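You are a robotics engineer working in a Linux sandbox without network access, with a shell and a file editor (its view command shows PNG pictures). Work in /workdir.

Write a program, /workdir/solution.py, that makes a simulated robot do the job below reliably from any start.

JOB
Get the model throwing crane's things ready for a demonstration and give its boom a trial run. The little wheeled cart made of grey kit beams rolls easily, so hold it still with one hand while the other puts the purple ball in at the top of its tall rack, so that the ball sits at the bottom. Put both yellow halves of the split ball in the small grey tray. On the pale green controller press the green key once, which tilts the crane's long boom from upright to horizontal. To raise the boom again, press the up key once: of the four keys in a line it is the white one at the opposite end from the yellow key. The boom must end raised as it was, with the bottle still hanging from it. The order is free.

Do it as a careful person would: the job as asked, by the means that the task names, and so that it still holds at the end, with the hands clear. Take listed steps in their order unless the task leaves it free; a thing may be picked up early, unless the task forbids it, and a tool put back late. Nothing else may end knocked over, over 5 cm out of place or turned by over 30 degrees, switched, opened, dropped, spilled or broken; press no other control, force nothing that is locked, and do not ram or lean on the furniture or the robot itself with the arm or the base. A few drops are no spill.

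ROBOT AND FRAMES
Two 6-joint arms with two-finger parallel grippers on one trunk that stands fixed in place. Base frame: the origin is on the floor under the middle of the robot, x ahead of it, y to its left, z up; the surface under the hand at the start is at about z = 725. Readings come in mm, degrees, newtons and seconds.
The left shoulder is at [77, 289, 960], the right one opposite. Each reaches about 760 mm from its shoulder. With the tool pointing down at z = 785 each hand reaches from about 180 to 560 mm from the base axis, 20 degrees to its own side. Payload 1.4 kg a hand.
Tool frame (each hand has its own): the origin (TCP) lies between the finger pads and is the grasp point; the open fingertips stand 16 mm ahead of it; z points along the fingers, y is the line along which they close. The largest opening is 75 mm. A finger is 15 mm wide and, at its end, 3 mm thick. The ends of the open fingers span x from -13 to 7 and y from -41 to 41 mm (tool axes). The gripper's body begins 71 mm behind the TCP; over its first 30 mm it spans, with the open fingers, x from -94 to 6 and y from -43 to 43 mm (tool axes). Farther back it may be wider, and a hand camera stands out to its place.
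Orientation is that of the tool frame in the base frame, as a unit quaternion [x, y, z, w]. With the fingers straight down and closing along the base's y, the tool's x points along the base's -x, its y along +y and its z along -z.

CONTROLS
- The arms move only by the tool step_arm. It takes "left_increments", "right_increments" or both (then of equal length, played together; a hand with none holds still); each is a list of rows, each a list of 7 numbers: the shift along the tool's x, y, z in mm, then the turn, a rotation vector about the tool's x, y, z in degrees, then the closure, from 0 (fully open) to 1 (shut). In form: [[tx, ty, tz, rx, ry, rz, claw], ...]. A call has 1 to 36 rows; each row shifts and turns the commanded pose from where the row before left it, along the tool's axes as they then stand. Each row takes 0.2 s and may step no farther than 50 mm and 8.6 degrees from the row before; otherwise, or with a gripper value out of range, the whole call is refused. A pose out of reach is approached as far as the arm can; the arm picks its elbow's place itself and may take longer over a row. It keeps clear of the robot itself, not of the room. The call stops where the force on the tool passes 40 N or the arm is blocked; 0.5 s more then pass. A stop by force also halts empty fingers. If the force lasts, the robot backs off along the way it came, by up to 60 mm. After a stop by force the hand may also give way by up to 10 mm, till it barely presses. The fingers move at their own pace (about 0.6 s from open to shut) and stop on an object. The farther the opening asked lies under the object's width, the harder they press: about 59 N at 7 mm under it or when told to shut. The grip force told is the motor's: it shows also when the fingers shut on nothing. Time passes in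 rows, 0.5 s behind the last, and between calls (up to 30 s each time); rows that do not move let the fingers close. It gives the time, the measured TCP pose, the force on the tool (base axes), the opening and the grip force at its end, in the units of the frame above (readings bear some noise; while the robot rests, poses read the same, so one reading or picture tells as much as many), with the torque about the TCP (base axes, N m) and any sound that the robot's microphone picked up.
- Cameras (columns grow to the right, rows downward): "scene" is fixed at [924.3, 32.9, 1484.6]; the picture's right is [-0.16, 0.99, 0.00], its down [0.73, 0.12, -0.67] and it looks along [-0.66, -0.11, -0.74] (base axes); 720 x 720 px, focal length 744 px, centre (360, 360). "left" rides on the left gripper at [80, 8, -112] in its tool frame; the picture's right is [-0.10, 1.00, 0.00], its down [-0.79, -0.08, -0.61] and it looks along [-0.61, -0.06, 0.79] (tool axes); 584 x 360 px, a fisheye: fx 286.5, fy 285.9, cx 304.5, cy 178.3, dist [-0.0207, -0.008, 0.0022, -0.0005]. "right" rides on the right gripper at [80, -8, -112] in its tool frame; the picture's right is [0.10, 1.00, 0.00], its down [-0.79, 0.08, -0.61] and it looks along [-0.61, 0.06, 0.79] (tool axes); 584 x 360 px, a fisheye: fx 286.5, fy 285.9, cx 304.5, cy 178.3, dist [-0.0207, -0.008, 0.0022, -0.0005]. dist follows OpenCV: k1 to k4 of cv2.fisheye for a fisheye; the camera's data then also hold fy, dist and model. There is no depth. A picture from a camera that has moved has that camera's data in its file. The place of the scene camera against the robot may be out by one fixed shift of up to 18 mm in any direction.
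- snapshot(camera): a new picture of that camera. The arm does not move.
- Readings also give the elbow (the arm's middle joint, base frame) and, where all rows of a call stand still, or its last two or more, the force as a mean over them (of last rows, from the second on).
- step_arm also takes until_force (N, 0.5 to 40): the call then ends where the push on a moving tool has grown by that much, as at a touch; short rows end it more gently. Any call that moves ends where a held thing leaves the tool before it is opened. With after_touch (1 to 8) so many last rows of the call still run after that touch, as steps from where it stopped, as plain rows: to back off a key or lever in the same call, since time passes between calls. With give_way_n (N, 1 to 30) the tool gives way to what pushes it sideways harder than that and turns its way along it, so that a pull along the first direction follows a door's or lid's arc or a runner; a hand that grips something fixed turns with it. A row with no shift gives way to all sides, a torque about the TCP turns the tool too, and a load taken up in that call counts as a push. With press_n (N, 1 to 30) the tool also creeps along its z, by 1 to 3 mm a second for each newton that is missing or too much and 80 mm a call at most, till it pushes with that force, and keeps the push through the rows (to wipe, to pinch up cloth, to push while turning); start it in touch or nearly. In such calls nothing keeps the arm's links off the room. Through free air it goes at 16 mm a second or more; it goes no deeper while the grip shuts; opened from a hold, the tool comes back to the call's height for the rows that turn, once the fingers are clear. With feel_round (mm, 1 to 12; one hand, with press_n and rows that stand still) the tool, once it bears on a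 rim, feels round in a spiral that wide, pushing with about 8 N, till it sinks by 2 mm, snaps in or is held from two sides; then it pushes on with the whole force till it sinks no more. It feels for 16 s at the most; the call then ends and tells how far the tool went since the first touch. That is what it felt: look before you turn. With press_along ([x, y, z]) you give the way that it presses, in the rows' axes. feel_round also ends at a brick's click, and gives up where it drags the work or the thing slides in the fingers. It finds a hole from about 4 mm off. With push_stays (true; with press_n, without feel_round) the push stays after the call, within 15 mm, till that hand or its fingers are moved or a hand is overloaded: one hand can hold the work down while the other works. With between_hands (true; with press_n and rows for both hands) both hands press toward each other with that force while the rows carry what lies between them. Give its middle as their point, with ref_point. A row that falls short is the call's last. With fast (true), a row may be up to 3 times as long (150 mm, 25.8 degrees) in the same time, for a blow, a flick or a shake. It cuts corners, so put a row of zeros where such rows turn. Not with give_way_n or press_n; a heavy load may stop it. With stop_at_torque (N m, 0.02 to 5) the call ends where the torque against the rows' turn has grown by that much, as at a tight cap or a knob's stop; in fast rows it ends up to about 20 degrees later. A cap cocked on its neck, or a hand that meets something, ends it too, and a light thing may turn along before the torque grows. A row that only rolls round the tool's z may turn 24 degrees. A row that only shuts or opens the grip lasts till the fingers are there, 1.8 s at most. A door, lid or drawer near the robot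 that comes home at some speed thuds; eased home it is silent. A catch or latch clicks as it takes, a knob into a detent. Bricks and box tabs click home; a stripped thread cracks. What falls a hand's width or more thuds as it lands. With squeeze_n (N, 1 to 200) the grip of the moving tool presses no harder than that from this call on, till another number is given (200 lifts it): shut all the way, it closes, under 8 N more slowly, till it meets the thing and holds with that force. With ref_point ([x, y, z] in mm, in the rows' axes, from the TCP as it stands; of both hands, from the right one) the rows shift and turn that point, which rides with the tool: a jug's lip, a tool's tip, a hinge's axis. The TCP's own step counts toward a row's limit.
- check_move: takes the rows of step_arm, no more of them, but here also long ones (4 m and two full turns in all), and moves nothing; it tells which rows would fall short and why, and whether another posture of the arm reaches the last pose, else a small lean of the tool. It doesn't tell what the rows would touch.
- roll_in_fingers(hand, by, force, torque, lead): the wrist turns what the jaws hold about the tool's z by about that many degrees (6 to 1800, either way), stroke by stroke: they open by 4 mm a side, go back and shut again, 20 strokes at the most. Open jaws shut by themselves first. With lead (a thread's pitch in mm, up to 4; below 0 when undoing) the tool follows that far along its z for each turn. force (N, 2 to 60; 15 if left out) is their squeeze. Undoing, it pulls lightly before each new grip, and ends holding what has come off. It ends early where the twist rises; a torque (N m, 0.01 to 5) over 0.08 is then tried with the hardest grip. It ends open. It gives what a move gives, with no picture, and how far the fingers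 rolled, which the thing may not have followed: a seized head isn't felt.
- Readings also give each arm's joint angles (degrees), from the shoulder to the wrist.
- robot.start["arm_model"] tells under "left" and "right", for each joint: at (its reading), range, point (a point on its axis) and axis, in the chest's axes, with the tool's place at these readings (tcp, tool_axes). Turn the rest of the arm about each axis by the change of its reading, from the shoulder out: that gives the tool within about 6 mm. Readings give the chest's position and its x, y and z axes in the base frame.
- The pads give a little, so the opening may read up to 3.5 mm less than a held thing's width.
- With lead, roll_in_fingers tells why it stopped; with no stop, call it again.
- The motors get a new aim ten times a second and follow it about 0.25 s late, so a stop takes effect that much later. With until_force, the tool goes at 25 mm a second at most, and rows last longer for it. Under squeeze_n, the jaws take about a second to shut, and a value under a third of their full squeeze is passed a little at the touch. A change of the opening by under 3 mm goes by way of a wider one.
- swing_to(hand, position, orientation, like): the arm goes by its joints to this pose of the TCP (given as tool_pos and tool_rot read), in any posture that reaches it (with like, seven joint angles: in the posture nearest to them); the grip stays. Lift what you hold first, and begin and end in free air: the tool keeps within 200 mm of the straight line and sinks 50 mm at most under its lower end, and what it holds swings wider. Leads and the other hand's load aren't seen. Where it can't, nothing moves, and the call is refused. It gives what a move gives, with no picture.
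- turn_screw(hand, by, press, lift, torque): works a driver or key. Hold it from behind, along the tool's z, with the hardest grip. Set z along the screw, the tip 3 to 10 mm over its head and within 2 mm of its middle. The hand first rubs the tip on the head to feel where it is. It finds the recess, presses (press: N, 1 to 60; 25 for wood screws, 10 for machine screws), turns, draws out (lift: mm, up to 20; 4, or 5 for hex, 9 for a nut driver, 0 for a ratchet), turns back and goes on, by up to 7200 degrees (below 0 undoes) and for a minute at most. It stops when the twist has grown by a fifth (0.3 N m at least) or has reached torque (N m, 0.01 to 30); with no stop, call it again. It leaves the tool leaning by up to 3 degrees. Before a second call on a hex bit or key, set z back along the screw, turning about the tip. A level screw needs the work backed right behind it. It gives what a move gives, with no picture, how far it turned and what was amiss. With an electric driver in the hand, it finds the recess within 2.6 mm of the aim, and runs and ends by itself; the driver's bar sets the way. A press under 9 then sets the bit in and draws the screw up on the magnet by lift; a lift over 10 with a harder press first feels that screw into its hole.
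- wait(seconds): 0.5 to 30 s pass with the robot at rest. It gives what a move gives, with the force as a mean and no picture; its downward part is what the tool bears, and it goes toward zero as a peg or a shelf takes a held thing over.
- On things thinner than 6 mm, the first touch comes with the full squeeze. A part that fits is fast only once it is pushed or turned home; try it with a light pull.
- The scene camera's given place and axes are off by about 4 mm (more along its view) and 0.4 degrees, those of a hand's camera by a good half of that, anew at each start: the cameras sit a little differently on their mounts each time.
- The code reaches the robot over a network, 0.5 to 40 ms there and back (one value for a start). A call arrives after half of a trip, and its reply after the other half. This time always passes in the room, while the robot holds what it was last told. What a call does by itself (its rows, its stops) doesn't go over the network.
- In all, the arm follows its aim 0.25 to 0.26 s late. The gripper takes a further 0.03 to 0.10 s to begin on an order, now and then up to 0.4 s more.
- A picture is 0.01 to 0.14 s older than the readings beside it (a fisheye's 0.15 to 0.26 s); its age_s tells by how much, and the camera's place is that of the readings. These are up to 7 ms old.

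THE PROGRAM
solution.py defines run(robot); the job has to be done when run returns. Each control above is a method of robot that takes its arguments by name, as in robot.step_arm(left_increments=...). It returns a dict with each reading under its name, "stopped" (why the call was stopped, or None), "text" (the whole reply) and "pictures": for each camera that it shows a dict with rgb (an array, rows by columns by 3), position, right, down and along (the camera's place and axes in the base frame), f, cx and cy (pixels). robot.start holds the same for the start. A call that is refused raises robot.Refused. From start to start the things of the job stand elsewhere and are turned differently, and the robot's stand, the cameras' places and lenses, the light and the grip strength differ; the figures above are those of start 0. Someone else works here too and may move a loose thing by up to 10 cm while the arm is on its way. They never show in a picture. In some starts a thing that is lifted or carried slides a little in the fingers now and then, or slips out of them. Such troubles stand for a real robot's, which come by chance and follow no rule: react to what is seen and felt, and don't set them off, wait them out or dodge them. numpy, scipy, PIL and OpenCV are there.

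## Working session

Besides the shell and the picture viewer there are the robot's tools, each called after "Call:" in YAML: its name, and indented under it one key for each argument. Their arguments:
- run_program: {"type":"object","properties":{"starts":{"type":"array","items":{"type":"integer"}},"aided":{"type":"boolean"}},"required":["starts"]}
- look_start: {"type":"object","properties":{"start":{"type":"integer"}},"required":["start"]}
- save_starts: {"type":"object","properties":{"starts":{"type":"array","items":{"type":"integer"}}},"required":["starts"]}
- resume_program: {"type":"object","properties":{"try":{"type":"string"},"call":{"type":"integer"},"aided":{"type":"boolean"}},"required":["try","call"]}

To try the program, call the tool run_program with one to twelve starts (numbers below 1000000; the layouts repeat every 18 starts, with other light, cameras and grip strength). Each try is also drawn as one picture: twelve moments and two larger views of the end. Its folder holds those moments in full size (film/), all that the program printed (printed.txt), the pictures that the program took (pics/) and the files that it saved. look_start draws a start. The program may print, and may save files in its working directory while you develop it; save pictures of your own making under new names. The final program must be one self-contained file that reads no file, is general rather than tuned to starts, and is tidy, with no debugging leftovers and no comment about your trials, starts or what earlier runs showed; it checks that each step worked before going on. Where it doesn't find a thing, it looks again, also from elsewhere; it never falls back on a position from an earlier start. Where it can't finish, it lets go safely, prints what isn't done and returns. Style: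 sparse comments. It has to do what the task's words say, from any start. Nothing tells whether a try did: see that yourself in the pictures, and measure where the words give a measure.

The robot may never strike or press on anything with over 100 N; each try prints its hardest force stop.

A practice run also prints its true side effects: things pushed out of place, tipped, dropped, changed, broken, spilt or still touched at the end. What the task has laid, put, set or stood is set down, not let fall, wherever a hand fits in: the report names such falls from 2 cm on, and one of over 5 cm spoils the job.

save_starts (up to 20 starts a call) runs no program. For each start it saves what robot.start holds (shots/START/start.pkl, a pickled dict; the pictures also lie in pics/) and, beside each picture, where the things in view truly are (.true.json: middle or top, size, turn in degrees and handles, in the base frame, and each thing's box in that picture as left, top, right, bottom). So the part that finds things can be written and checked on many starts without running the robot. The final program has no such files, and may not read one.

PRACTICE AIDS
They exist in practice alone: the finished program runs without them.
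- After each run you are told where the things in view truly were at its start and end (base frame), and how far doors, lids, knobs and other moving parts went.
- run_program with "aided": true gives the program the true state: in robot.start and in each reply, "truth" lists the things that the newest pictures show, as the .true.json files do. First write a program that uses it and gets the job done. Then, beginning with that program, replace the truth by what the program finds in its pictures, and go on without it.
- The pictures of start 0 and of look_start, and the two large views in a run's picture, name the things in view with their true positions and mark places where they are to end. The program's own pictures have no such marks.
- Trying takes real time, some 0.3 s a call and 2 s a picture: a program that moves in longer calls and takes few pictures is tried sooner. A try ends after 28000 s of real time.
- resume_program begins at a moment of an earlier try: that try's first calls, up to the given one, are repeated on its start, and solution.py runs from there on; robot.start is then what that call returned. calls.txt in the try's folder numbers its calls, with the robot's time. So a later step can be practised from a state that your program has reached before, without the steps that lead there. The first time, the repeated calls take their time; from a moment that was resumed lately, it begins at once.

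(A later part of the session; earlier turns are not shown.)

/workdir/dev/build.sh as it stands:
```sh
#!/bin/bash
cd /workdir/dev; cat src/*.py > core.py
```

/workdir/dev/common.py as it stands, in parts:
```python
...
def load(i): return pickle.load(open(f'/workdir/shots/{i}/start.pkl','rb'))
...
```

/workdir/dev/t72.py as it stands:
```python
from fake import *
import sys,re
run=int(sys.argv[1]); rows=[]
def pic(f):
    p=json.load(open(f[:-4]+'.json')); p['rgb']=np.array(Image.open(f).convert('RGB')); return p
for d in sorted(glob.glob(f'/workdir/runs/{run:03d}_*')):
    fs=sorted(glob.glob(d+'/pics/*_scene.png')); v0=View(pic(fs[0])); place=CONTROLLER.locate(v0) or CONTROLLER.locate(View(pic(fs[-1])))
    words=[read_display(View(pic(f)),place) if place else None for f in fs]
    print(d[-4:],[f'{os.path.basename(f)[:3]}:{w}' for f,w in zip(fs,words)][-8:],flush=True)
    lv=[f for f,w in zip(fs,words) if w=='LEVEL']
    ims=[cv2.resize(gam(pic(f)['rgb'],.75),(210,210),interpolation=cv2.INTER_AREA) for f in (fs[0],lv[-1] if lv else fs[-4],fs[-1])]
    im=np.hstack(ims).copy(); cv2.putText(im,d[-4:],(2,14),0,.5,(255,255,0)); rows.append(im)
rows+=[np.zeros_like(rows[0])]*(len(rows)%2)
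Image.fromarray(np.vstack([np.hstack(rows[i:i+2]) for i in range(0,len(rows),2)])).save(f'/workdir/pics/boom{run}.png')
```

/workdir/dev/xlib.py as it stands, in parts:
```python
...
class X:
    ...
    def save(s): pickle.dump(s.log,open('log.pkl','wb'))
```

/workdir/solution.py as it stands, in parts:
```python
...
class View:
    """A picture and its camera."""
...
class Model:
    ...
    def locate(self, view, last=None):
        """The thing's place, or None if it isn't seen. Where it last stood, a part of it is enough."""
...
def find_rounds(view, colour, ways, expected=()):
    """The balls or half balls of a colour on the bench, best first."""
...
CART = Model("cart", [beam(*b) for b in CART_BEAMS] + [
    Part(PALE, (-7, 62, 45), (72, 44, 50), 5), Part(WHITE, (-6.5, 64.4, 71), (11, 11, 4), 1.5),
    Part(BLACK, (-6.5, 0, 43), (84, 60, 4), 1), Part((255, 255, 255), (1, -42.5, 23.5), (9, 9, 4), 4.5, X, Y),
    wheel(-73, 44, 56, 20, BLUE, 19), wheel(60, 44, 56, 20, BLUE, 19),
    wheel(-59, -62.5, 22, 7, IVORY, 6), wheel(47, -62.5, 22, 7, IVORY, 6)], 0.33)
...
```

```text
truly, at the end (base frame, mm): ball cart middle [349.0, -144.0, 834.0], turned -104.0 degrees; plastic ball middle [343.0, -150.0, 796.0], turned -58.0 degrees; half of a split ball middle [413.0, 27.0, 742.0], turned -121.0 degrees; grey scrap tray top [400.0, 52.0, 728.0], turned 131.0 degrees; half of a split ball middle [381.0, 77.0, 742.0], turned -116.0 degrees; level key middle [604.0, -6.0, 770.0], slid to -0.0 (shut 0.0, open 2.0); up key middle [617.0, 17.0, 770.0], slid to -0.0 (shut 0.0, open 2.0); ball gate middle [309.0, -137.0, 781.0], turned to 0.0 degrees (shut 0.0, open 95.0); printer front flap middle [244.0, -491.0, 935.0], turned to -0.0 degrees (shut 0.0, open 88.0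); cart front wheel middle [267.0, -179.0, 736.0], turned to 12.4 degrees (shut 0.0, open 360.0); cart lamp key middle [404.0, -158.0, 796.0], slid to -0.0 (shut 0.0, open 2.0); cart wheel middle [367.0, -218.0, 753.0], turned to 2.7 degrees (shut 0.0, open 360.0); cart front wheel middle [293.0, -75.0, 736.0], turned to 28.9 degrees (shut 0.0, open 360.0); cart wheel middle [400.0, -88.0, 753.0], turned to 8.2 degrees (shut 0.0, open 360.0); long boom middle [584.0, 250.0, 977.0], turned to -0.0 degrees (shut 0.0, open 54.0); scrap tray middle [400.0, 52.0, 742.0], turned 131.0 degrees
truly, parts that move: level key slides from 0 (shut) to 2 (open) mm: -0 at the start, -0 to 2 on the way, -0 at the end; up key slides from 0 (shut) to 2 (open) mm: -0 at the start, -0 to 2 on the way, -0 at the end; cart lamp key slides from 0 (shut) to 2 (open) mm: -0 at the start, -0 to -0 on the way, -0 at the end; ball gate turns from 0 (shut) to 95 (open) degrees: 0 at the start, 0 to 0 on the way, 0 at the end; cart wheel turns from 0 (shut) to 360 (open) degrees: 0 at the start, 0 to 0 on the way, 0 at the end; cart front wheel turns from 0 (shut) to 360 (open) degrees: 0 at the start, 0 to 0 on the way, 0 at the end; cart wheel turns from 0 (shut) to 360 (open) degrees: 0 at the start, 0 to 0 on the way, 0 at the end; cart front wheel turns from 0 (shut) to 360 (open) degrees: 0 at the start, 0 to 0 on the way, 0 at the end
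All done.

start 1041: the program ran to its end; ended at 355 s after 156 calls; force stops 0; side effects: none; picture: runs/044_start1041/film.png
truly, at the start (base frame, mm): ball cart middle [362.0, -216.0, 834.0], turned -118.0 degrees; plastic ball middle [518.0, -301.0, 751.0], turned 158.0 degrees; cart ball rack top [352.0, -217.0, 770.0], turned -118.0 degrees; half of a split ball middle [498.0, 123.0, 738.0], turned 9.0 degrees; grey scrap tray top [445.0, -4.0, 728.0], turned -42.0 degrees; half of a split ball middle [502.0, -106.0, 738.0], turned -135.0 degrees; level key middle [640.0, -41.0, 770.0], slid to -0.0 (shut 0.0, open 2.0); up key middle [652.0, -18.0, 770.0], slid to -0.0 (shut 0.0, open 2.0); ball gate middle [325.0, -199.0, 781.0], turned to 0.0 degrees (shut 0.0, open 95.0); cart lamp key middle [412.0, -243.0, 796.0], slid to -0.0 (shut 0.0, open 2.0); cart wheel middle [425.0, -174.0, 753.0], turned to 0.0 degrees (shut 0.0, open 360.0); cart wheel middle [362.0, -292.0, 753.0], turned to 0.0 degrees (shut 0.0, open 360.0); cart front wheel middle [325.0, -135.0, 736.0], turned to 0.0 degrees (shut 0.0, open 360.0); cart front wheel middle [274.0, -229.0, 736.0], turned to 0.0 degrees (shut 0.0, open 360.0); scrap tray middle [445.0, -4.0, 742.0], turned -42.0 degrees; printer front flap middle [279.0, -527.0, 935.0], turned to -0.0 degrees (shut 0.0, open 88.0)
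truly, at the end (base frame, mm): ball cart middle [364.0, -217.0, 834.0], turned -118.0 degrees; plastic ball middle [355.0, -218.0, 796.0], turned -49.0 degrees; half of a split ball middle [473.0, -28.0, 742.0], turned -111.0 degrees; grey scrap tray top [446.0, -4.0, 728.0], turned -42.0 degrees; half of a split ball middle [422.0, 22.0, 742.0], turned -21.0 degrees; level key middle [640.0, -41.0, 770.0], slid to -0.0 (shut 0.0, open 2.0); up key middle [652.0, -18.0, 770.0], slid to -0.0 (shut 0.0, open 2.0); ball gate middle [326.0, -201.0, 781.0], turned to 0.0 degrees (shut 0.0, open 95.0); cart front wheel middle [275.0, -231.0, 736.0], turned to -7.3 degrees (shut 0.0, open 360.0); cart lamp key middle [414.0, -244.0, 796.0], slid to -0.0 (shut 0.0, open 2.0); cart wheel middle [364.0, -293.0, 753.0], turned to -4.3 degrees (shut 0.0, open 360.0); cart front wheel middle [325.0, -136.0, 736.0], turned to -2.2 degrees (shut 0.0, open 360.0); printer front flap middle [279.0, -527.0, 935.0], turned to -0.0 degrees (shut 0.0, open 88.0); cart wheel middle [426.0, -175.0, 753.0], turned to -3.2 degrees (shut 0.0, open 360.0); long boom middle [619.0, 215.0, 977.0], turned to -0.0 degrees (shut 0.0, open 54.0); bottle cap middle [432.0, 403.0, 699.0], turned -135.0 degrees
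truly, parts that move: level key slides from 0 (shut) to 2 (open) mm: -0 at the start, -0 to 2 on the way, -0 at the end; up key slides from 0 (shut) to 2 (open) mm: -0 at the start, -0 to 2 on the way, -0 at the end; ball gate turns from 0 (shut) to 95 (open) degrees: 0 at the start, 0 to 0 on the way, 0 at the end; cart lamp key slides from 0 (shut) to 2 (open) mm: -0 at the start, -0 to -0 on the way, -0 at the end; cart wheel turns from 0 (shut) to 360 (open) degrees: 0 at the start, -1.4 to 0 on the way, -1.4 at the end; cart wheel turns from 0 (shut) to 360 (open) degrees: 0 at the start, -0.5 to 0 on the way, -0.5 at the end; cart front wheel turns from 0 (shut) to 360 (open) degrees: 0 at the start, -0.8 to 0 on the way, -0.8 at the end; cart front wheel turns from 0 (shut) to 360 (open) degrees: 0 at the start, -1 to 0 on the way, -1 at the end
All done.

start 1042: the program ran to its end; ended at 329 s after 156 calls; force stops 0; side effects: none; picture: runs/044_start1042/film.png
truly, at the start (base frame, mm): ball cart middle [389.0, -108.0, 834.0], turned -105.0 degrees; plastic ball middle [547.0, -298.0, 751.0], turned 109.0 degrees; cart ball rack top [379.0, -112.0, 770.0], turned -105.0 degrees; half of a split ball middle [532.0, 178.0, 738.0], turned 44.0 degrees; grey scrap tray top [431.0, 78.0, 728.0], turned -135.0 degrees; half of a split ball middle [502.0, -35.0, 738.0], turned -135.0 degrees; level key middle [640.0, 30.0, 770.0], slid to -0.0 (shut 0.0, open 2.0); up key middle [652.0, 52.0, 770.0], slid to -0.0 (shut 0.0, open 2.0); ball gate middle [348.0, -101.0, 781.0], turned to 0.0 degrees (shut 0.0, open 95.0); cart lamp key middle [443.0, -123.0, 796.0], slid to -0.0 (shut 0.0, open 2.0); cart front wheel middle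 [306.0, -142.0, 736.0], turned to 0.0 degrees (shut 0.0, open 360.0); scrap tray middle [431.0, 78.0, 742.0], turned -135.0 degrees; cart wheel middle [406.0, -182.0, 753.0], turned to 0.0 degrees (shut 0.0, open 360.0); printer front flap middle [279.0, -456.0, 935.0], turned to -0.0 degrees (shut 0.0, open 88.0); cart front wheel middle [334.0, -38.0, 736.0], turned to 0.0 degrees (shut 0.0, open 360.0); cart wheel middle [440.0, -53.0, 753.0], turned to 0.0 degrees (shut 0.0, open 360.0)
truly, at the end (base frame, mm): ball cart middle [391.0, -109.0, 834.0], turned -105.0 degrees; plastic ball middle [383.0, -112.0, 796.0], turned -145.0 degrees; cart ball rack top [381.0, -113.0, 770.0], turned -105.0 degrees; half of a split ball middle [447.0, 101.0, 742.0], turned -1.0 degrees; grey scrap tray top [431.0, 78.0, 728.0], turned -135.0 degrees; half of a split ball middle [409.0, 63.0, 742.0], turned -112.0 degrees; level key middle [639.0, 30.0, 770.0], slid to -0.0 (shut 0.0, open 2.0); up key middle [652.0, 52.0, 770.0], slid to -0.0 (shut 0.0, open 2.0); printer front flap middle [279.0, -456.0, 935.0], turned to -0.0 degrees (shut 0.0, open 88.0); ball gate middle [351.0, -102.0, 781.0], turned to 0.0 degrees (shut 0.0, open 95.0); cart front wheel middle [308.0, -143.0, 736.0], turned to -10.6 degrees (shut 0.0, open 360.0); cart wheel middle [408.0, -183.0, 753.0], turned to -5.5 degrees (shut 0.0, open 360.0); cart lamp key middle [446.0, -124.0, 796.0], slid to -0.0 (shut 0.0, open 2.0); cart front wheel middle [335.0, -39.0, 736.0], turned to -12.0 degrees (shut 0.0, open 360.0); scrap tray middle [431.0, 78.0, 742.0], turned -135.0 degrees; cart wheel middle [442.0, -54.0, 753.0], turned to -5.0 degrees (shut 0.0, open 360.0)
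truly, parts that move: level key slides from 0 (shut) to 2 (open) mm: -0 at the start, -0 to 2 on the way, -0 at the end; up key slides from 0 (shut) to 2 (open) mm: -0 at the start, -0 to 2 on the way, -0 at the end; ball gate turns from 0 (shut) to 95 (open) degrees: 0 at the start, 0 to 0 on the way, 0 at the end; cart lamp key slides from 0 (shut) to 2 (open) mm: -0 at the start, -0 to -0 on the way, -0 at the end; cart front wheel turns from 0 (shut) to 360 (open) degrees: 0 at the start, -1.3 to 0 on the way, -1.3 at the end; cart wheel turns from 0 (shut) to 360 (open) degrees: 0 at the start, -1.1 to 0 on the way, -1.1 at the end; printer front flap turns from 0 (shut) to 88 (open) degrees: -0 at the start, -0 to -0 on the way, -0 at the end; cart front wheel turns from 0 (shut) to 360 (open) degrees: 0 at the start, -1.3 to 0 on the way, -1.3 at the end
All done.

start 1043: the program ran to its end; ended at 317 s after 141 calls; force stops 0; side effects: none; picture: runs/044_start1043/film.png
truly, at the start (base frame, mm): ball cart middle [389.0, -108.0, 834.0], turned -105.0 degrees; plastic ball middle [586.0, -237.0, 751.0], turned 22.0 degrees; cart ball rack top [379.0, -112.0, 770.0], turned -105.0 degrees; half of a split ball middle [503.0, 182.0, 738.0], turned 85.0 degrees; grey scrap tray top [431.0, 78.0, 728.0], turned -135.0 degrees; half of a split ball middle [502.0, -35.0, 738.0], turned -135.0 degrees; level key middle [640.0, 30.0, 770.0], slid to -0.0 (shut 0.0, open 2.0); up key middle [652.0, 52.0, 770.0], slid to -0.0 (shut 0.0, open 2.0); ball gate middle [348.0, -101.0, 781.0], turned to 0.0 degrees (shut 0.0, open 95.0); cart lamp key middle [443.0, -123.0, 796.0], slid to -0.0 (shut 0.0, open 2.0); cart front wheel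 middle [306.0, -142.0, 736.0], turned to 0.0 degrees (shut 0.0, open 360.0); cart wheel middle [406.0, -182.0, 753.0], turned to 0.0 degrees (shut 0.0, open 360.0); cart front wheel middle [334.0, -38.0, 736.0], turned to 0.0 degrees (shut 0.0, open 360.0); cart wheel middle [440.0, -53.0, 753.0], turned to 0.0 degrees (shut 0.0, open 360.0); scrap tray middle [431.0, 78.0, 742.0], turned -135.0 degrees; angle sensor cable middle [586.0, 183.0, 810.0]
truly, at the end (base frame, mm): ball cart middle [388.0, -110.0, 834.0], turned -103.0 degrees; plastic ball middle [373.0, -115.0, 796.0], turned 125.0 degrees; cart ball rack top [379.0, -114.0, 770.0], turned -103.0 degrees; half of a split ball middle [451.0, 104.0, 742.0], turned 44.0 degrees; grey scrap tray top [430.0, 78.0, 728.0], turned -135.0 degrees; half of a split ball middle [398.0, 63.0, 742.0], turned -117.0 degrees; level key middle [639.0, 30.0, 770.0], slid to -0.0 (shut 0.0, open 2.0); up key middle [652.0, 52.0, 770.0], slid to -0.0 (shut 0.0, open 2.0); printer front flap middle [280.0, -456.0, 935.0], turned to -0.0 degrees (shut 0.0, open 88.0); ball gate middle [348.0, -105.0, 781.0], turned to 0.0 degrees (shut 0.0, open 95.0); cart front wheel middle [307.0, -147.0, 736.0], turned to -2.8 degrees (shut 0.0, open 360.0); cart wheel middle [408.0, -183.0, 753.0], turned to -5.9 degrees (shut 0.0, open 360.0); cart lamp key middle [443.0, -123.0, 796.0], slid to -0.0 (shut 0.0, open 2.0); cart front wheel middle [330.0, -42.0, 736.0], turned to 13.2 degrees (shut 0.0, open 360.0); scrap tray middle [430.0, 78.0, 742.0], turned -135.0 degrees; cart wheel middle [438.0, -53.0, 753.0], turned to 4.3 degrees (shut 0.0, open 360.0)
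truly, parts that move: level key slides from 0 (shut) to 2 (open) mm: -0 at the start, -0 to 2 on the way, -0 at the end; up key slides from 0 (shut) to 2 (open) mm: -0 at the start, -0 to 2 on the way, -0 at the end; ball gate turns from 0 (shut) to 95 (open) degrees: 0 at the start, 0 to 0 on the way, 0 at the end; cart lamp key slides from 0 (shut) to 2 (open) mm: -0 at the start, -0 to -0 on the way, -0 at the end; cart front wheel turns from 0 (shut) to 360 (open) degrees: 0 at the start, -2.7 to 0 on the way, -2.7 at the end; cart wheel turns from 0 (shut) to 360 (open) degrees: 0 at the start, 0 to 0 on the way, 0 at the end; cart front wheel turns from 0 (shut) to 360 (open) degrees: 0 at the start, 0 to 0 on the way, 0 at the end; cart wheel turns from 0 (shut) to 360 (open) degrees: 0 at the start, -0.4 to 0 on the way, -0.3 at the end
All done.

start 1044: the program ran to its end; ended at 345 s after 161 calls; force stops 0; side effects: none; picture: runs/044_start1044/film.png
truly, at the start (base frame, mm): ball cart middle [323.0, -133.0, 834.0], turned -87.0 degrees; plastic ball middle [499.0, -235.0, 751.0], turned -77.0 degrees; half of a split ball middle [525.0, 155.0, 738.0], turned -55.0 degrees; grey scrap tray top [431.0, 78.0, 728.0], turned -135.0 degrees; half of a split ball middle [502.0, -35.0, 738.0], turned -135.0 degrees; level key middle [640.0, 30.0, 770.0], slid to -0.0 (shut 0.0, open 2.0); up key middle [652.0, 52.0, 770.0], slid to -0.0 (shut 0.0, open 2.0); cart lamp key middle [379.0, -131.0, 796.0], slid to -0.0 (shut 0.0, open 2.0); ball gate middle [282.0, -139.0, 781.0], turned to 0.0 degrees (shut 0.0, open 95.0); cart wheel middle [355.0, -65.0, 753.0], turned to 0.0 degrees (shut 0.0, open 360.0); cart wheel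 middle [362.0, -198.0, 753.0], turned to 0.0 degrees (shut 0.0, open 360.0); cart front wheel middle [249.0, -83.0, 736.0], turned to 0.0 degrees (shut 0.0, open 360.0); cart front wheel middle [254.0, -190.0, 736.0], turned to 0.0 degrees (shut 0.0, open 360.0); scrap tray middle [431.0, 78.0, 742.0], turned -135.0 degrees; angle sensor cable middle [586.0, 183.0, 810.0]; printer front flap middle [279.0, -456.0, 935.0], turned to -0.0 degrees (shut 0.0, open 88.0)
truly, at the end (base frame, mm): ball cart middle [322.0, -133.0, 834.0], turned -87.0 degrees; plastic ball middle [312.0, -139.0, 796.0], turned 49.0 degrees; cart ball rack top [314.0, -140.0, 770.0], turned -87.0 degrees; half of a split ball middle [450.0, 99.0, 742.0], turned -109.0 degrees; grey scrap tray top [432.0, 77.0, 728.0], turned -135.0 degrees; half of a split ball middle [408.0, 57.0, 742.0], turned -163.0 degrees; level key middle [640.0, 30.0, 770.0], slid to -0.0 (shut 0.0, open 2.0); up key middle [652.0, 52.0, 770.0], slid to -0.0 (shut 0.0, open 2.0); printer front flap middle [279.0, -456.0, 935.0], turned to -0.0 degrees (shut 0.0, open 88.0); ball gate middle [281.0, -139.0, 781.0], turned to 0.0 degrees (shut 0.0, open 95.0); cart lamp key middle [379.0, -130.0, 796.0], slid to -0.0 (shut 0.0, open 2.0); cart front wheel middle [254.0, -191.0, 736.0], turned to 3.0 degrees (shut 0.0, open 360.0); cart wheel middle [361.0, -198.0, 753.0], turned to -0.4 degrees (shut 0.0, open 360.0); cart front wheel middle [248.0, -84.0, 736.0], turned to 3.3 degrees (shut 0.0, open 360.0); cart wheel middle [354.0, -65.0, 753.0], turned to -0.2 degrees (shut 0.0, open 360.0); scrap tray middle [432.0, 77.0, 742.0], turned -135.0 degrees
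truly, parts that move: level key slides from 0 (shut) to 2 (open) mm: -0 at the start, -0 to 2 on the way, -0 at the end; up key slides from 0 (shut) to 2 (open) mm: -0 at the start, -0 to 2 on the way, -0 at the end; cart lamp key slides from 0 (shut) to 2 (open) mm: -0 at the start, -0 to -0 on the way, -0 at the end; ball gate turns from 0 (shut) to 95 (open) degrees: 0 at the start, 0 to 0 on the way, 0 at the end; cart wheel turns from 0 (shut) to 360 (open) degrees: 0 at the start, -0.3 to 0 on the way, -0.3 at the end; cart wheel turns from 0 (shut) to 360 (open) degrees: 0 at the start, -1.1 to 0 on the way, -1.1 at the end; cart front wheel turns from 0 (shut) to 360 (open) degrees: 0 at the start, -0.4 to 0 on the way, -0.4 at the end; cart front wheel turns from 0 (shut) to 360 (open) degrees: 0 at the start, -0.9 to 0 on the way, -0.9 at the end
All done.

start 1045: the program ran to its end; ended at 324 s after 151 calls; force stops 0; side effects: none; picture: runs/044_start1045/film.png
truly, at the start (base frame, mm): ball cart middle [424.0, -144.0, 834.0], turned -105.0 degrees; plastic ball middle [589.0, -303.0, 751.0], turned 25.0 degrees; cart ball rack top [414.0, -147.0, 770.0], turned -105.0 degrees; half of a split ball middle [550.0, 150.0, 738.0], turned 45.0 degrees; grey scrap tray top [483.0, 53.0, 728.0], turned -69.0 degrees; half of a split ball middle [551.0, -88.0, 738.0], turned 39.0 degrees; level key middle [675.0, -6.0, 770.0], slid to -0.0 (shut 0.0, open 2.0); up key middle [687.0, 17.0, 770.0], slid to -0.0 (shut 0.0, open 2.0); ball gate middle [384.0, -136.0, 781.0], turned to 0.0 degrees (shut 0.0, open 95.0); cart front wheel middle [341.0, -177.0, 736.0], turned to 0.0 degrees (shut 0.0, open 360.0); scrap tray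 middle [483.0, 53.0, 742.0], turned -69.0 degrees; cart front wheel middle [369.0, -74.0, 736.0], turned to 0.0 degrees (shut 0.0, open 360.0); cart lamp key middle [479.0, -158.0, 796.0], slid to -0.0 (shut 0.0, open 2.0); cart wheel middle [441.0, -218.0, 753.0], turned to 0.0 degrees (shut 0.0, open 360.0); cart wheel middle [476.0, -88.0, 753.0], turned to 0.0 degrees (shut 0.0, open 360.0); angle sensor cable middle [621.0, 147.0, 810.0]
truly, at the end (base frame, mm): ball cart middle [423.0, -145.0, 834.0], turned -103.0 degrees; plastic ball middle [413.0, -149.0, 796.0], turned 138.0 degrees; cart ball rack top [414.0, -149.0, 770.0], turned -103.0 degrees; half of a split ball middle [490.0, 22.0, 742.0], turned -14.0 degrees; grey scrap tray top [480.0, 53.0, 728.0], turned -69.0 degrees; half of a split ball middle [473.0, 76.0, 742.0], turned 124.0 degrees; level key middle [675.0, -6.0, 770.0], slid to -0.0 (shut 0.0, open 2.0); up key middle [687.0, 17.0, 770.0], slid to -0.0 (shut 0.0, open 2.0); printer front flap middle [315.0, -491.0, 935.0], turned to -0.0 degrees (shut 0.0, open 88.0); ball gate middle [383.0, -139.0, 781.0], turned to 0.0 degrees (shut 0.0, open 95.0); cart front wheel middle [341.0, -181.0, 736.0], turned to -0.8 degrees (shut 0.0, open 360.0); cart wheel middle [442.0, -219.0, 753.0], turned to -4.7 degrees (shut 0.0, open 360.0); cart lamp key middle [478.0, -158.0, 796.0], slid to -0.0 (shut 0.0, open 2.0); cart front wheel middle [366.0, -77.0, 736.0], turned to 12.3 degrees (shut 0.0, open 360.0); cart wheel middle [473.0, -88.0, 753.0], turned to 2.9 degrees (shut 0.0, open 360.0); scrap tray middle [480.0, 53.0, 742.0], turned -69.0 degrees
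truly, parts that move: level key slides from 0 (shut) to 2 (open) mm: -0 at the start, -0 to 2 on the way, -0 at the end; up key slides from 0 (shut) to 2 (open) mm: -0 at the start, -0 to 2 on the way, -0 at the end; ball gate turns from 0 (shut) to 95 (open) degrees: 0 at the start, 0 to 0 on the way, 0 at the end; cart front wheel turns from 0 (shut) to 360 (open) degrees: 0 at the start, -0.4 to 1.6 on the way, -0.4 at the end; cart front wheel turns from 0 (shut) to 360 (open) degrees: 0 at the start, 0 to 1.7 on the way, 0.1 at the end; cart lamp key slides from 0 (shut) to 2 (open) mm: -0 at the start, -0 to -0 on the way, -0 at the end; cart wheel turns from 0 (shut) to 360 (open) degrees: 0 at the start, -0.1 to 0.8 on the way, -0.1 at the end; cart wheel turns from 0 (shut) to 360 (open) degrees: 0 at the start, 0 to 0.1 on the way, 0.1 at the end
All done.
```

```bash
cd /workdir/dev; python t72.py 44; ls /workdir/pics/boom44.png; echo; cat /workdir/runs/044_start1037/printed.txt; ls /workdir/runs/044_start1037/ /workdir/runs/044_start1037/pics | head -80; for s in $(seq 1034 1045); do echo -n "$s clicks: "; grep -o -i "click" /workdir/runs/044_start$s/calls.txt | wc -l; done; cut -c1-220 /workdir/runs/044_start1037/calls.txt | head -60
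```

```text
1034 ['079:UP', '081:UP', '144:UP', '159:LEVEL', '161:LEVEL', '178:UP', '181:UP', '182:UP']
1035 ['076:UP', '078:UP', '145:UP', '160:LEVEL', '162:LEVEL', '179:UP', '182:UP', '183:UP']
1036 ['093:UP', '095:UP', '159:UP', '177:LEVEL', '179:LEVEL', '197:UP', '200:UP', '201:UP']
1037 ['082:UP', '083:UP', '145:UP', '160:None', '166:LEVEL', '184:None', '189:UP', '190:UP']
1038 ['075:UP', '077:UP', '134:UP', '151:LEVEL', '153:LEVEL', '168:UP', '171:UP', '172:UP']
1039 ['067:UP', '069:UP', '128:UP', '143:LEVEL', '145:LEVEL', '162:UP', '165:UP', '166:UP']
1040 ['083:UP', '084:UP', '139:UP', '157:LEVEL', '159:LEVEL', '177:UP', '180:UP', '181:UP']
1041 ['083:UP', '084:UP', '137:UP', '155:LEVEL', '157:LEVEL', '182:UP', '185:UP', '186:UP']
1042 ['075:UP', '077:UP', '144:UP', '159:None', '165:LEVEL', '180:None', '185:UP', '186:UP']
1043 ['074:UP', '076:UP', '132:UP', '149:LEVEL', '151:LEVEL', '166:UP', '169:UP', '170:UP']
1044 ['080:UP', '082:UP', '149:UP', '167:LEVEL', '169:LEVEL', '187:UP', '190:UP', '191:UP']
1045 ['076:UP', '077:UP', '136:UP', '151:None', '157:LEVEL', '176:UP', '179:UP', '180:UP']
/workdir/pics/boom44.png

clear_halves: the half has shifted
All done.
/workdir/runs/044_start1037/:
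calls.txt
film
film.png
pics
printed.txt
solution.py

/workdir/runs/044_start1037/pics:
000_left.json
000_left.png
000_right.json
000_right.png
000_scene.json
000_scene.png
001_scene.json
001_scene.png
005_left.json
005_left.png
009_left.json
009_left.png
012_left.json
012_left.png
020_left.json
020_left.png
029_left.json
029_left.png
032_left.json
032_left.png
038_left.json
038_left.png
041_scene.json
041_scene.png
045_right.json
045_right.png
048_right.json
048_right.png
053_scene.json
053_scene.png
057_left.json
057_left.png
060_left.json
060_left.png
062_left.json
062_left.png
070_left.json
070_left.png
072_left.json
072_left.png
079_left.json
079_left.png
082_scene.json
082_scene.png
083_scene.json
083_scene.png
087_right.json
087_right.png
092_right.json
092_right.png
096_right.json
096_right.png
107_left.json
107_left.png
109_left.json
109_left.png
116_left.json
116_left.png
125_right.json
125_right.png
131_right.json
131_right.png
139_right.json
139_right.png
145_scene.json
145_scene.png
148_left.json
148_left.png
152_left.json
152_left.png
155_left.json
1034 clicks: 0
1035 clicks: 0
1036 clicks: 0
1037 clicks: 0
1038 clicks: 0
1039 clicks: 0
1040 clicks: 0
1041 clicks: 0
1042 clicks: 0
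1043 clicks: 0
1044 clicks: 0
1045 clicks: 0
1 0.9 s snapshot
2 19.3 s step_arm
3 23.1 s step_arm
4 23.1 s snapshot
5 24.7 s step_arm
6 26.0 s step_arm
7 26.0 s snapshot
8 27.8 s step_arm
9 29.3 s step_arm
10 29.4 s snapshot
11 31.2 s step_arm
12 32.5 s step_arm
13 33.8 s step_arm
14 35.1 s step_arm
15 36.5 s step_arm
16 36.5 s snapshot
17 38.3 s step_arm
18 39.6 s step_arm
19 40.5 s step_arm
20 43.0 s step_arm
21 45.4 s step_arm
22 52.3 s step_arm
23 52.3 s snapshot
24 55.1 s step_arm
25 56.4 s step_arm
26 56.5 s snapshot
27 59.3 s step_arm
28 60.2 s step_arm
29 61.5 s step_arm
30 63.8 s step_arm
31 63.9 s snapshot
32 68.9 s step_arm
33 68.9 s snapshot
34 73.3 s step_arm
35 79.2 s step_arm
36 79.2 s snapshot
37 81.2 s step_arm
38 82.6 s step_arm
39 82.6 s snapshot
40 84.4 s step_arm
41 91.5 s step_arm
42 91.5 s snapshot
43 98.4 s step_arm
44 103.5 s step_arm
45 103.5 s snapshot
46 105.6 s step_arm
47 105.6 s snapshot
48 107.4 s step_arm
49 107.4 s snapshot
50 109.4 s step_arm
51 110.3 s step_arm
52 112.9 s step_arm
53 115.2 s step_arm
54 120.7 s step_arm
55 120.7 s snapshot
56 123.8 s step_arm
57 123.8 s snapshot
58 126.5 s step_arm
59 127.8 s step_arm
60 128.7 s step_arm
```

View /workdir/runs/044_start1037/film.png

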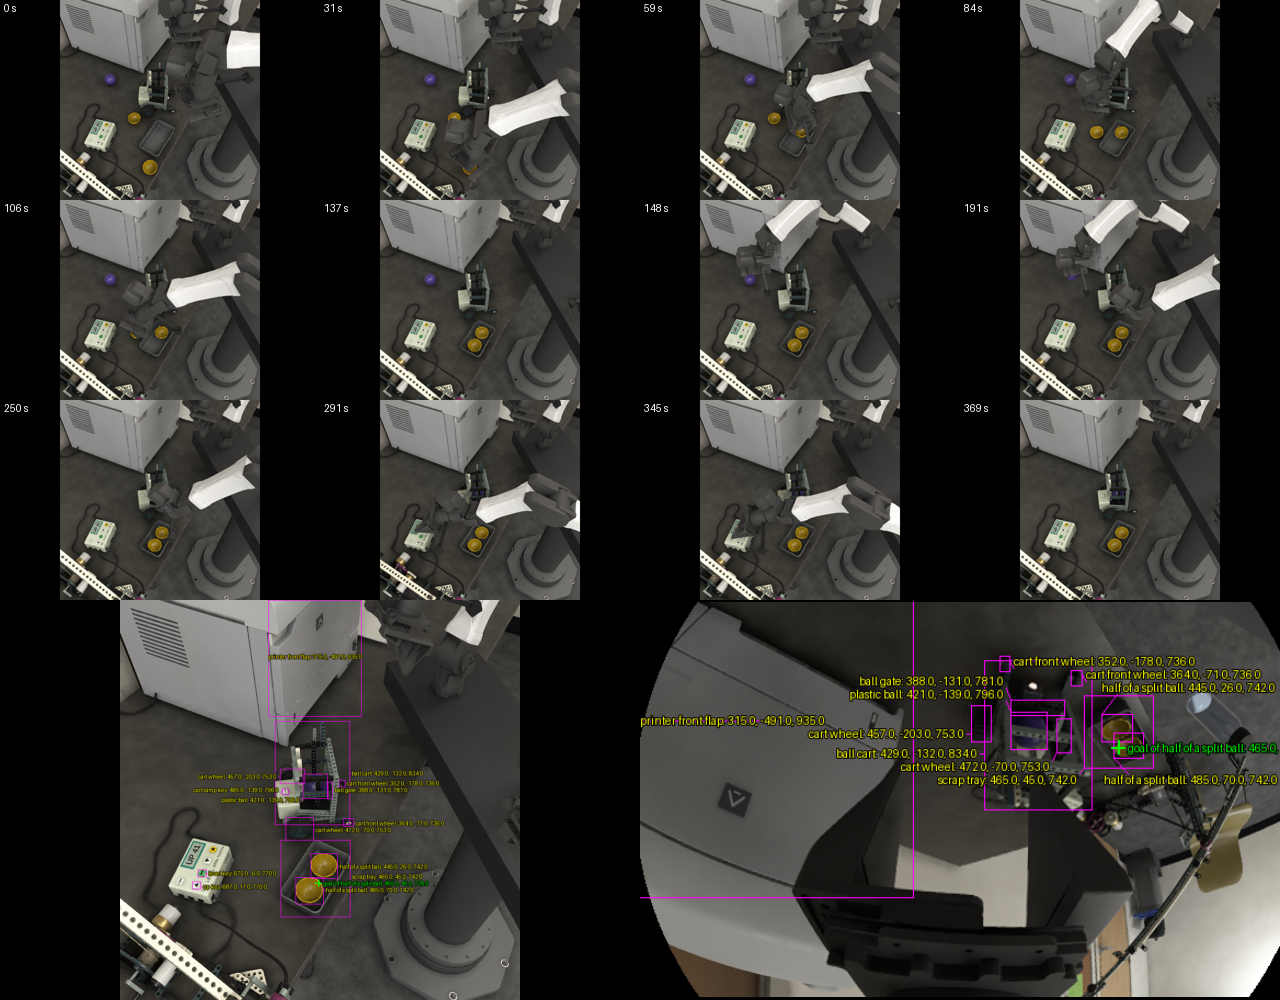

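View /workdir/pics/boom44.png

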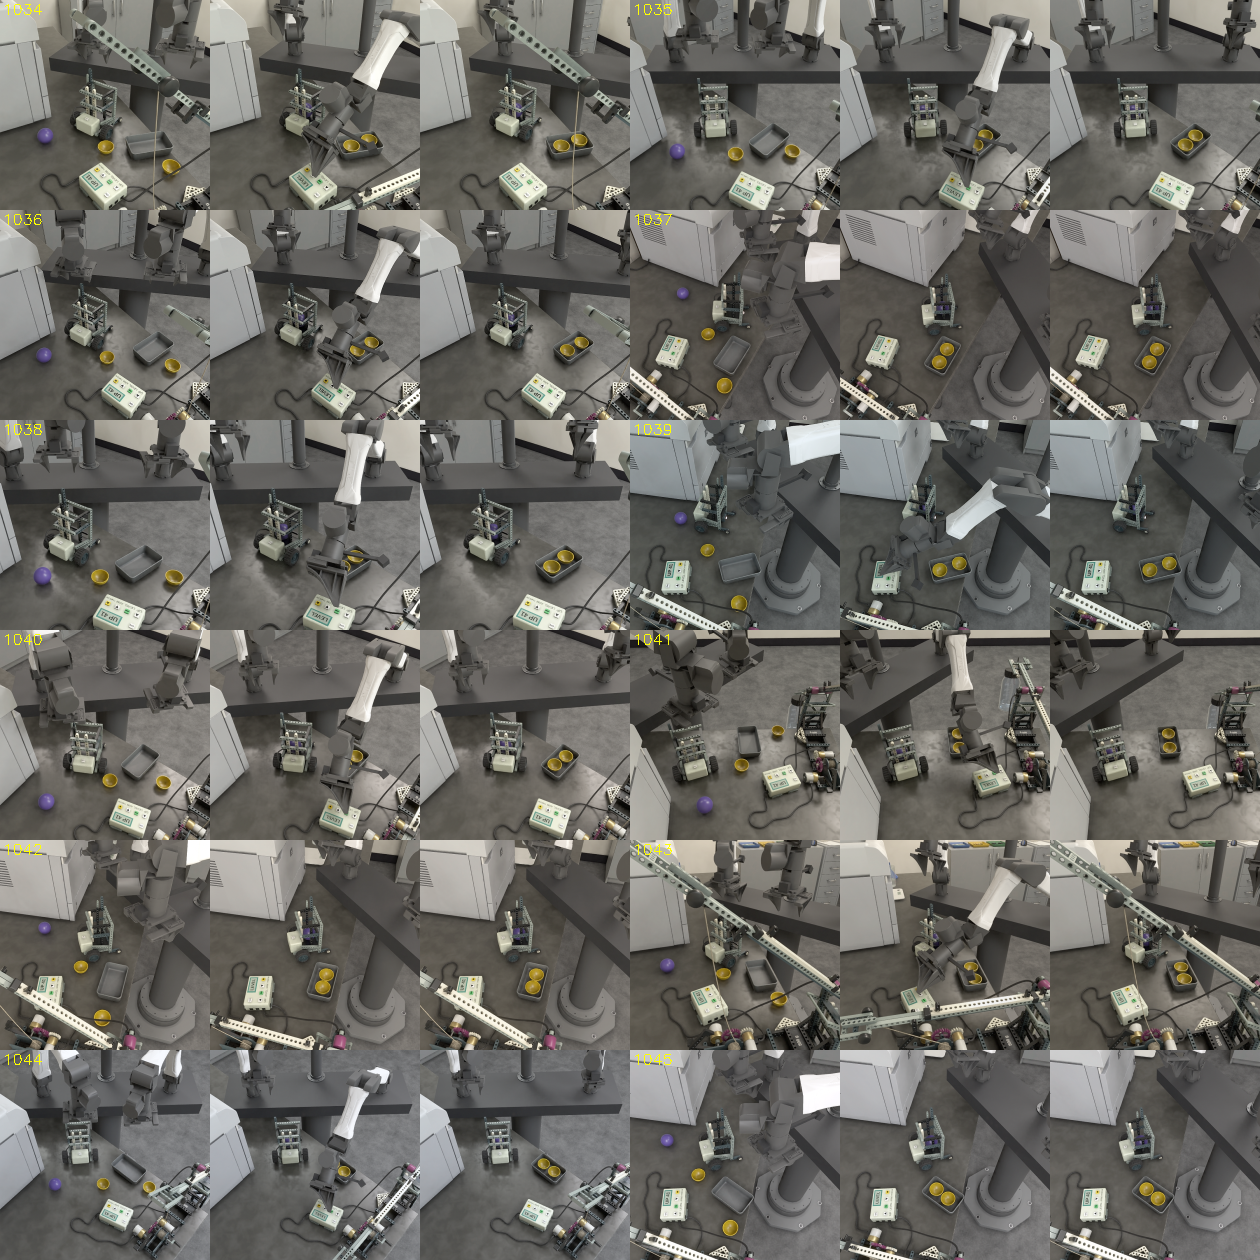

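```bash
cd /workdir/dev; cat > t80.py <<'EOF'
import sys, json, glob, os
sys.path.insert(0, "/workdir")
import numpy as np, cv2
from PIL import Image
import solution as S
d = "/workdir/runs/044_start1037/pics/"
last = None
tiles = []
for f in sorted(glob.glob(d + "*_scene.png")):
    pic = json.load(open(f[:-4] + ".json"))
    pic["rgb"] = np.array(Image.open(f).convert("RGB"))
    v = S.View(pic)
    pl = S.CART.locate(v, last)
    if pl:
        last = pl
    hs = S.find_rounds(v, S.GOLD, [1, -1])[:2]
    print(os.path.basename(f), None if pl is None else (pl.p[:2].round(1), round(pl.yaw, 1)), [h.centre[:2].round() for h in hs])
for n in ("041_scene", "045_right", "048_right", "053_scene", "057_left", "060_left", "062_left", "082_scene"):
    im = np.array(Image.open(d + n + ".png").convert("RGB"))
    if "scene" in n:
        im = im[190:550, 70:654]
    im = np.ascontiguousarray(im)
    cv2.putText(im, n, (5, 20), cv2.FONT_HERSHEY_SIMPLEX, 0.7, (255, 255, 0), 2)
    tiles.append(im)
Image.fromarray(np.vstack([np.hstack(tiles[i:i + 2]) for i in range(0, 8, 2)])).save("/workdir/pics/cart1037.png")
EOF
python t80.py
```

```text
000_scene.png (array([ 428.6, -160.4]), -104.3) [array([532., 137.]), array([551., -82.])]
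001_scene.png (array([ 428.5, -160.4]), -104.3) [array([532., 137.]), array([551., -82.])]
041_scene.png (array([ 428.5, -160.3]), -104.3) [array([551., -82.]), array([457.,  11.])]
053_scene.png (array([ 434.1, -149.6]), -96.1) [array([553., -15.]), array([457.,  11.])]
082_scene.png (array([ 434. , -149.6]), -96.1) [array([456.,  12.]), array([496.,  57.])]
083_scene.png (array([ 434. , -149.6]), -96.1) [array([456.,  12.]), array([496.,  57.])]
145_scene.png (array([ 434.1, -149.9]), -95.8) [array([456.,  12.]), array([496.,  57.])]
160_scene.png (array([ 434.3, -149.7]), -96.2) [array([456.,  12.]), array([496.,  57.])]
166_scene.png (array([ 434.1, -149.9]), -95.8) [array([456.,  12.]), array([496.,  57.])]
184_scene.png (array([ 434.2, -149.6]), -96.3) [array([456.,  12.]), array([496.,  57.])]
189_scene.png (array([ 434.1, -149.9]), -95.8) [array([456.,  12.]), array([496.,  57.])]
190_scene.png (array([ 434.1, -149.9]), -95.8) [array([456.,  12.]), array([496.,  57.])]
```

View /workdir/pics/cart1037.png

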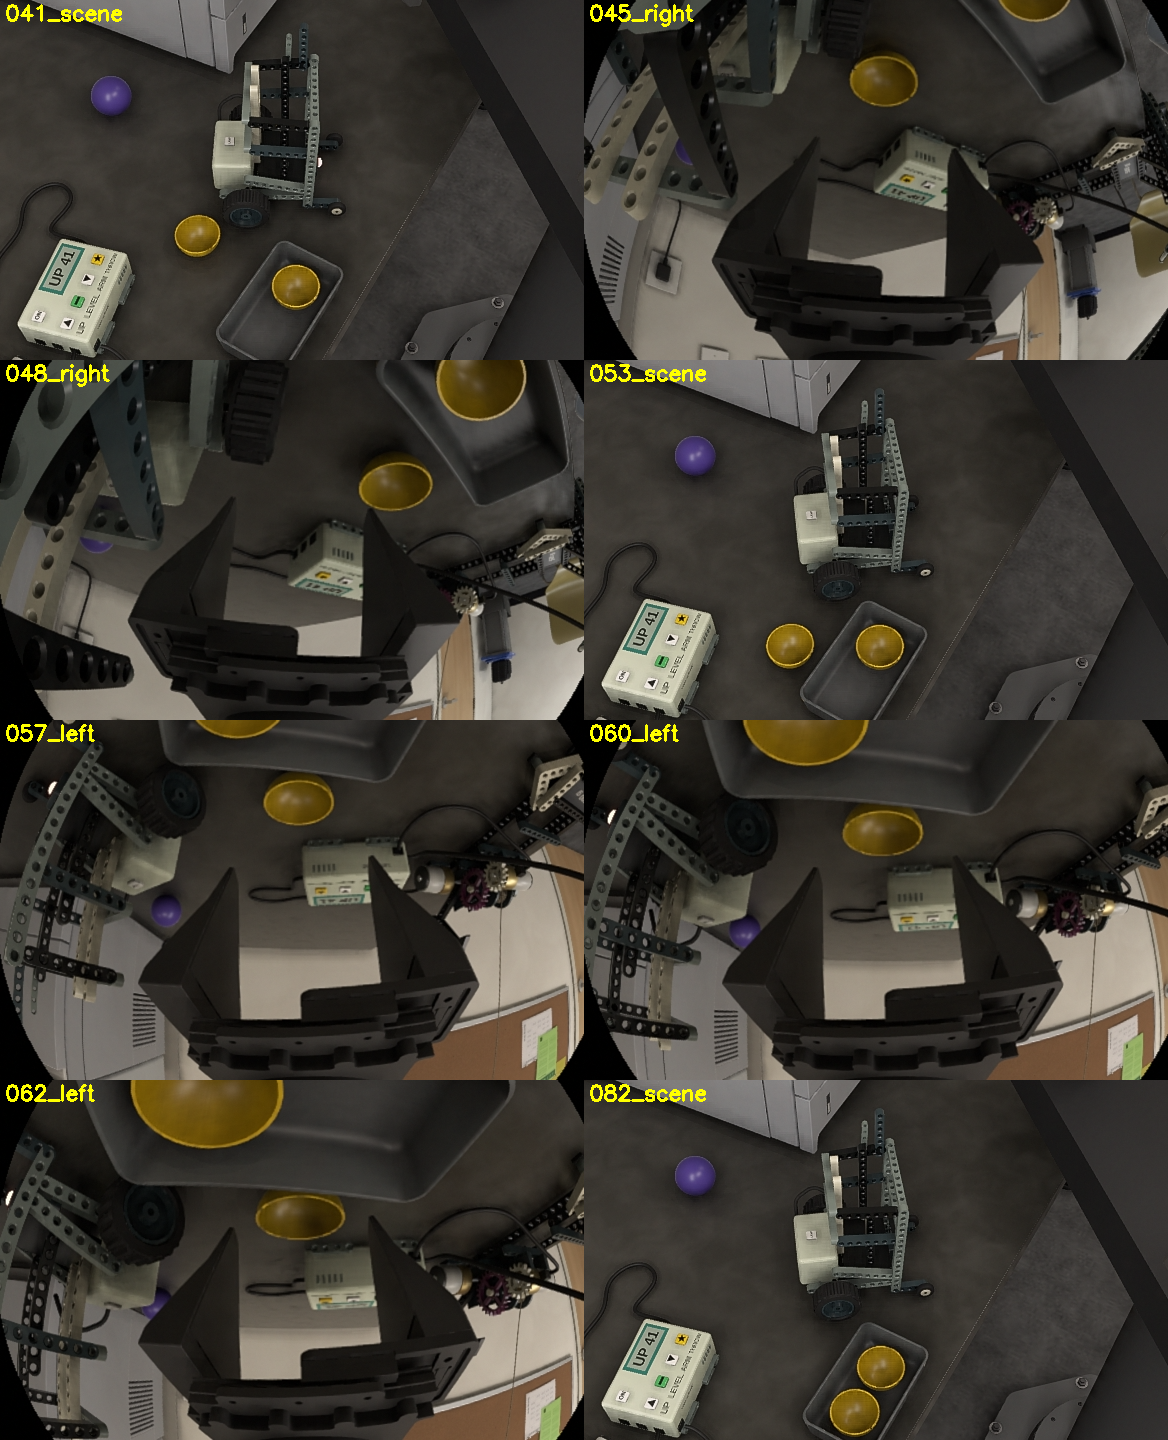

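```bash
cd /workdir/runs/044_start1037; ls film; for n in 045_right 048_right; do cat pics/$n.json | tr -d '\n ' | cut -c1-400; echo; done; sed -n 30,46p calls.txt
```

```text
00_0s.png
01_31s.png
02_59s.png
03_84s.png
04_106s.png
05_137s.png
06_148s.png
07_191s.png
08_250s.png
09_291s.png
10_345s.png
11_369s.png
{"position":[402.4,-60.0,914.7],"right":[0.0012,0.9967,-0.0813],"down":[0.5367,0.0679,0.841],"along":[0.8437,-0.0447,-0.5348],"f":286.5,"cx":304.5,"cy":178.3,"fy":285.9,"dist":[-0.0207,-0.008,0.0022,-0.0005],"model":"fisheye","age_s":0.247}

{"position":[403.3,-64.6,873.5],"right":[-0.0017,0.9965,-0.0837],"down":[0.5352,0.0716,0.8417],"along":[0.8447,-0.0434,-0.5334],"f":286.5,"cx":304.5,"cy":178.3,"fy":285.9,"dist":[-0.0207,-0.008,0.0022,-0.0005],"model":"fisheye","age_s":0.225}

30 63.8 s step_arm
31 63.9 s snapshot
32 68.9 s step_arm
33 68.9 s snapshot
34 73.3 s step_arm
35 79.2 s step_arm
36 79.2 s snapshot
37 81.2 s step_arm
38 82.6 s step_arm
39 82.6 s snapshot
40 84.4 s step_arm
41 91.5 s step_arm
42 91.5 s snapshot
43 98.4 s step_arm
44 103.5 s step_arm
45 103.5 s snapshot
46 105.6 s step_arm
```

```bash
cd /workdir/dev; ls | tr '\n' ' '; echo; ls /workdir/shots | tr '\n' ' '; echo; ls -d /workdir/runs/*start1019 /workdir/runs/*start1001 /workdir/runs/*start11 /workdir/runs/*start29 2>/dev/null; cat final.sh; ls src
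```

```text
__pycache__ a.png b.png brief.sh build.sh calls.py cartB.pkl cartP.pkl cartparts.pkl cartrefs.pkl cmp.py common.py core.py core_old.py ctlP.pkl e1.py e2.py e9.py ed.py edges.pkl fake.py final.sh harness.py jerr.py kin.py m0.png m1.png m1.py m2.png m2.py m3.py m4.py m5.py m6.py m7.py mk.sh mleft.png mount.pkl mounts.pkl mright.png o1.txt o2.txt o3.txt ortho.py printer_model.txt refine.py refine2.py refine3.py show.py solution_042.py src src_021 src_025 src_029 src_036 src_039 src_040 src_041 t1.py t10.py t11.py t12.py t13.py t14.py t15.py t16.py t2.py t20.py t21.py t22.py t23.py t24.py t3.py t30.py t4.py t40.py t41.py t42.py t43.py t44.py t45.py t46.py t47.py t48.py t49.py t4_new.txt t4_old.txt t5.py t50.py t51.py t52.py t53.py t54.py t55.py t56.py t57.py t58.py t59.py t6.py t60.py t61.py t62.py t63.py t64.py t65.py t66.py t67.py t68.py t69.py t7.py t70.py t71.py t72.py t8.py t80.py t9.py tr.py tr.sh use.sh x1.py x10.py x11.py x12.py x13.py x14.py x15.py x16.py x17.py x18.py x19.py x2.py x3.py x4.py x5.py x6.py x7.py x8.py x9.py xlib.py 
0 1 10 100 101 1017 1018 102 103 104 105 106 107 108 109 11 110 111 112 113 114 115 116 117 12 13 14 15 16 17 18 19 2 20 21 22 23 24 25 26 27 28 29 3 30 31 32 33 34 35 36 37 38 39 4 40 41 42 43 44 45 46 47 48 49 5 50 51 52 53 54 55 56 57 58 59 6 60 61 62 63 64 65 66 67 68 69 7 70 71 72 73 74 75 76 77 78 79 8 80 81 82 83 84 85 86 87 88 89 9 90 91 92 93 94 95 96 97 98 99 
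/workdir/runs/036_start1001
/workdir/runs/037_start1001
/workdir/runs/040_start1019
#!/bin/bash
/workdir/dev/build.sh
grep -v '# DEV$' /workdir/dev/core.py > /workdir/solution.py
python -m py_compile /workdir/solution.py; wc -l /workdir/solution.py
a_geom.py
b_vision.py
b_wround.py
b_zmodels.py
c_arm.py
d_cell.py
e_opts.py
f_job.py
```

Call:
save_starts:
  starts: [1037]

```text
shots/1037: start.pkl, pics/000_scene.true.json, pics/000_right.true.json, pics/000_left.true.json
```

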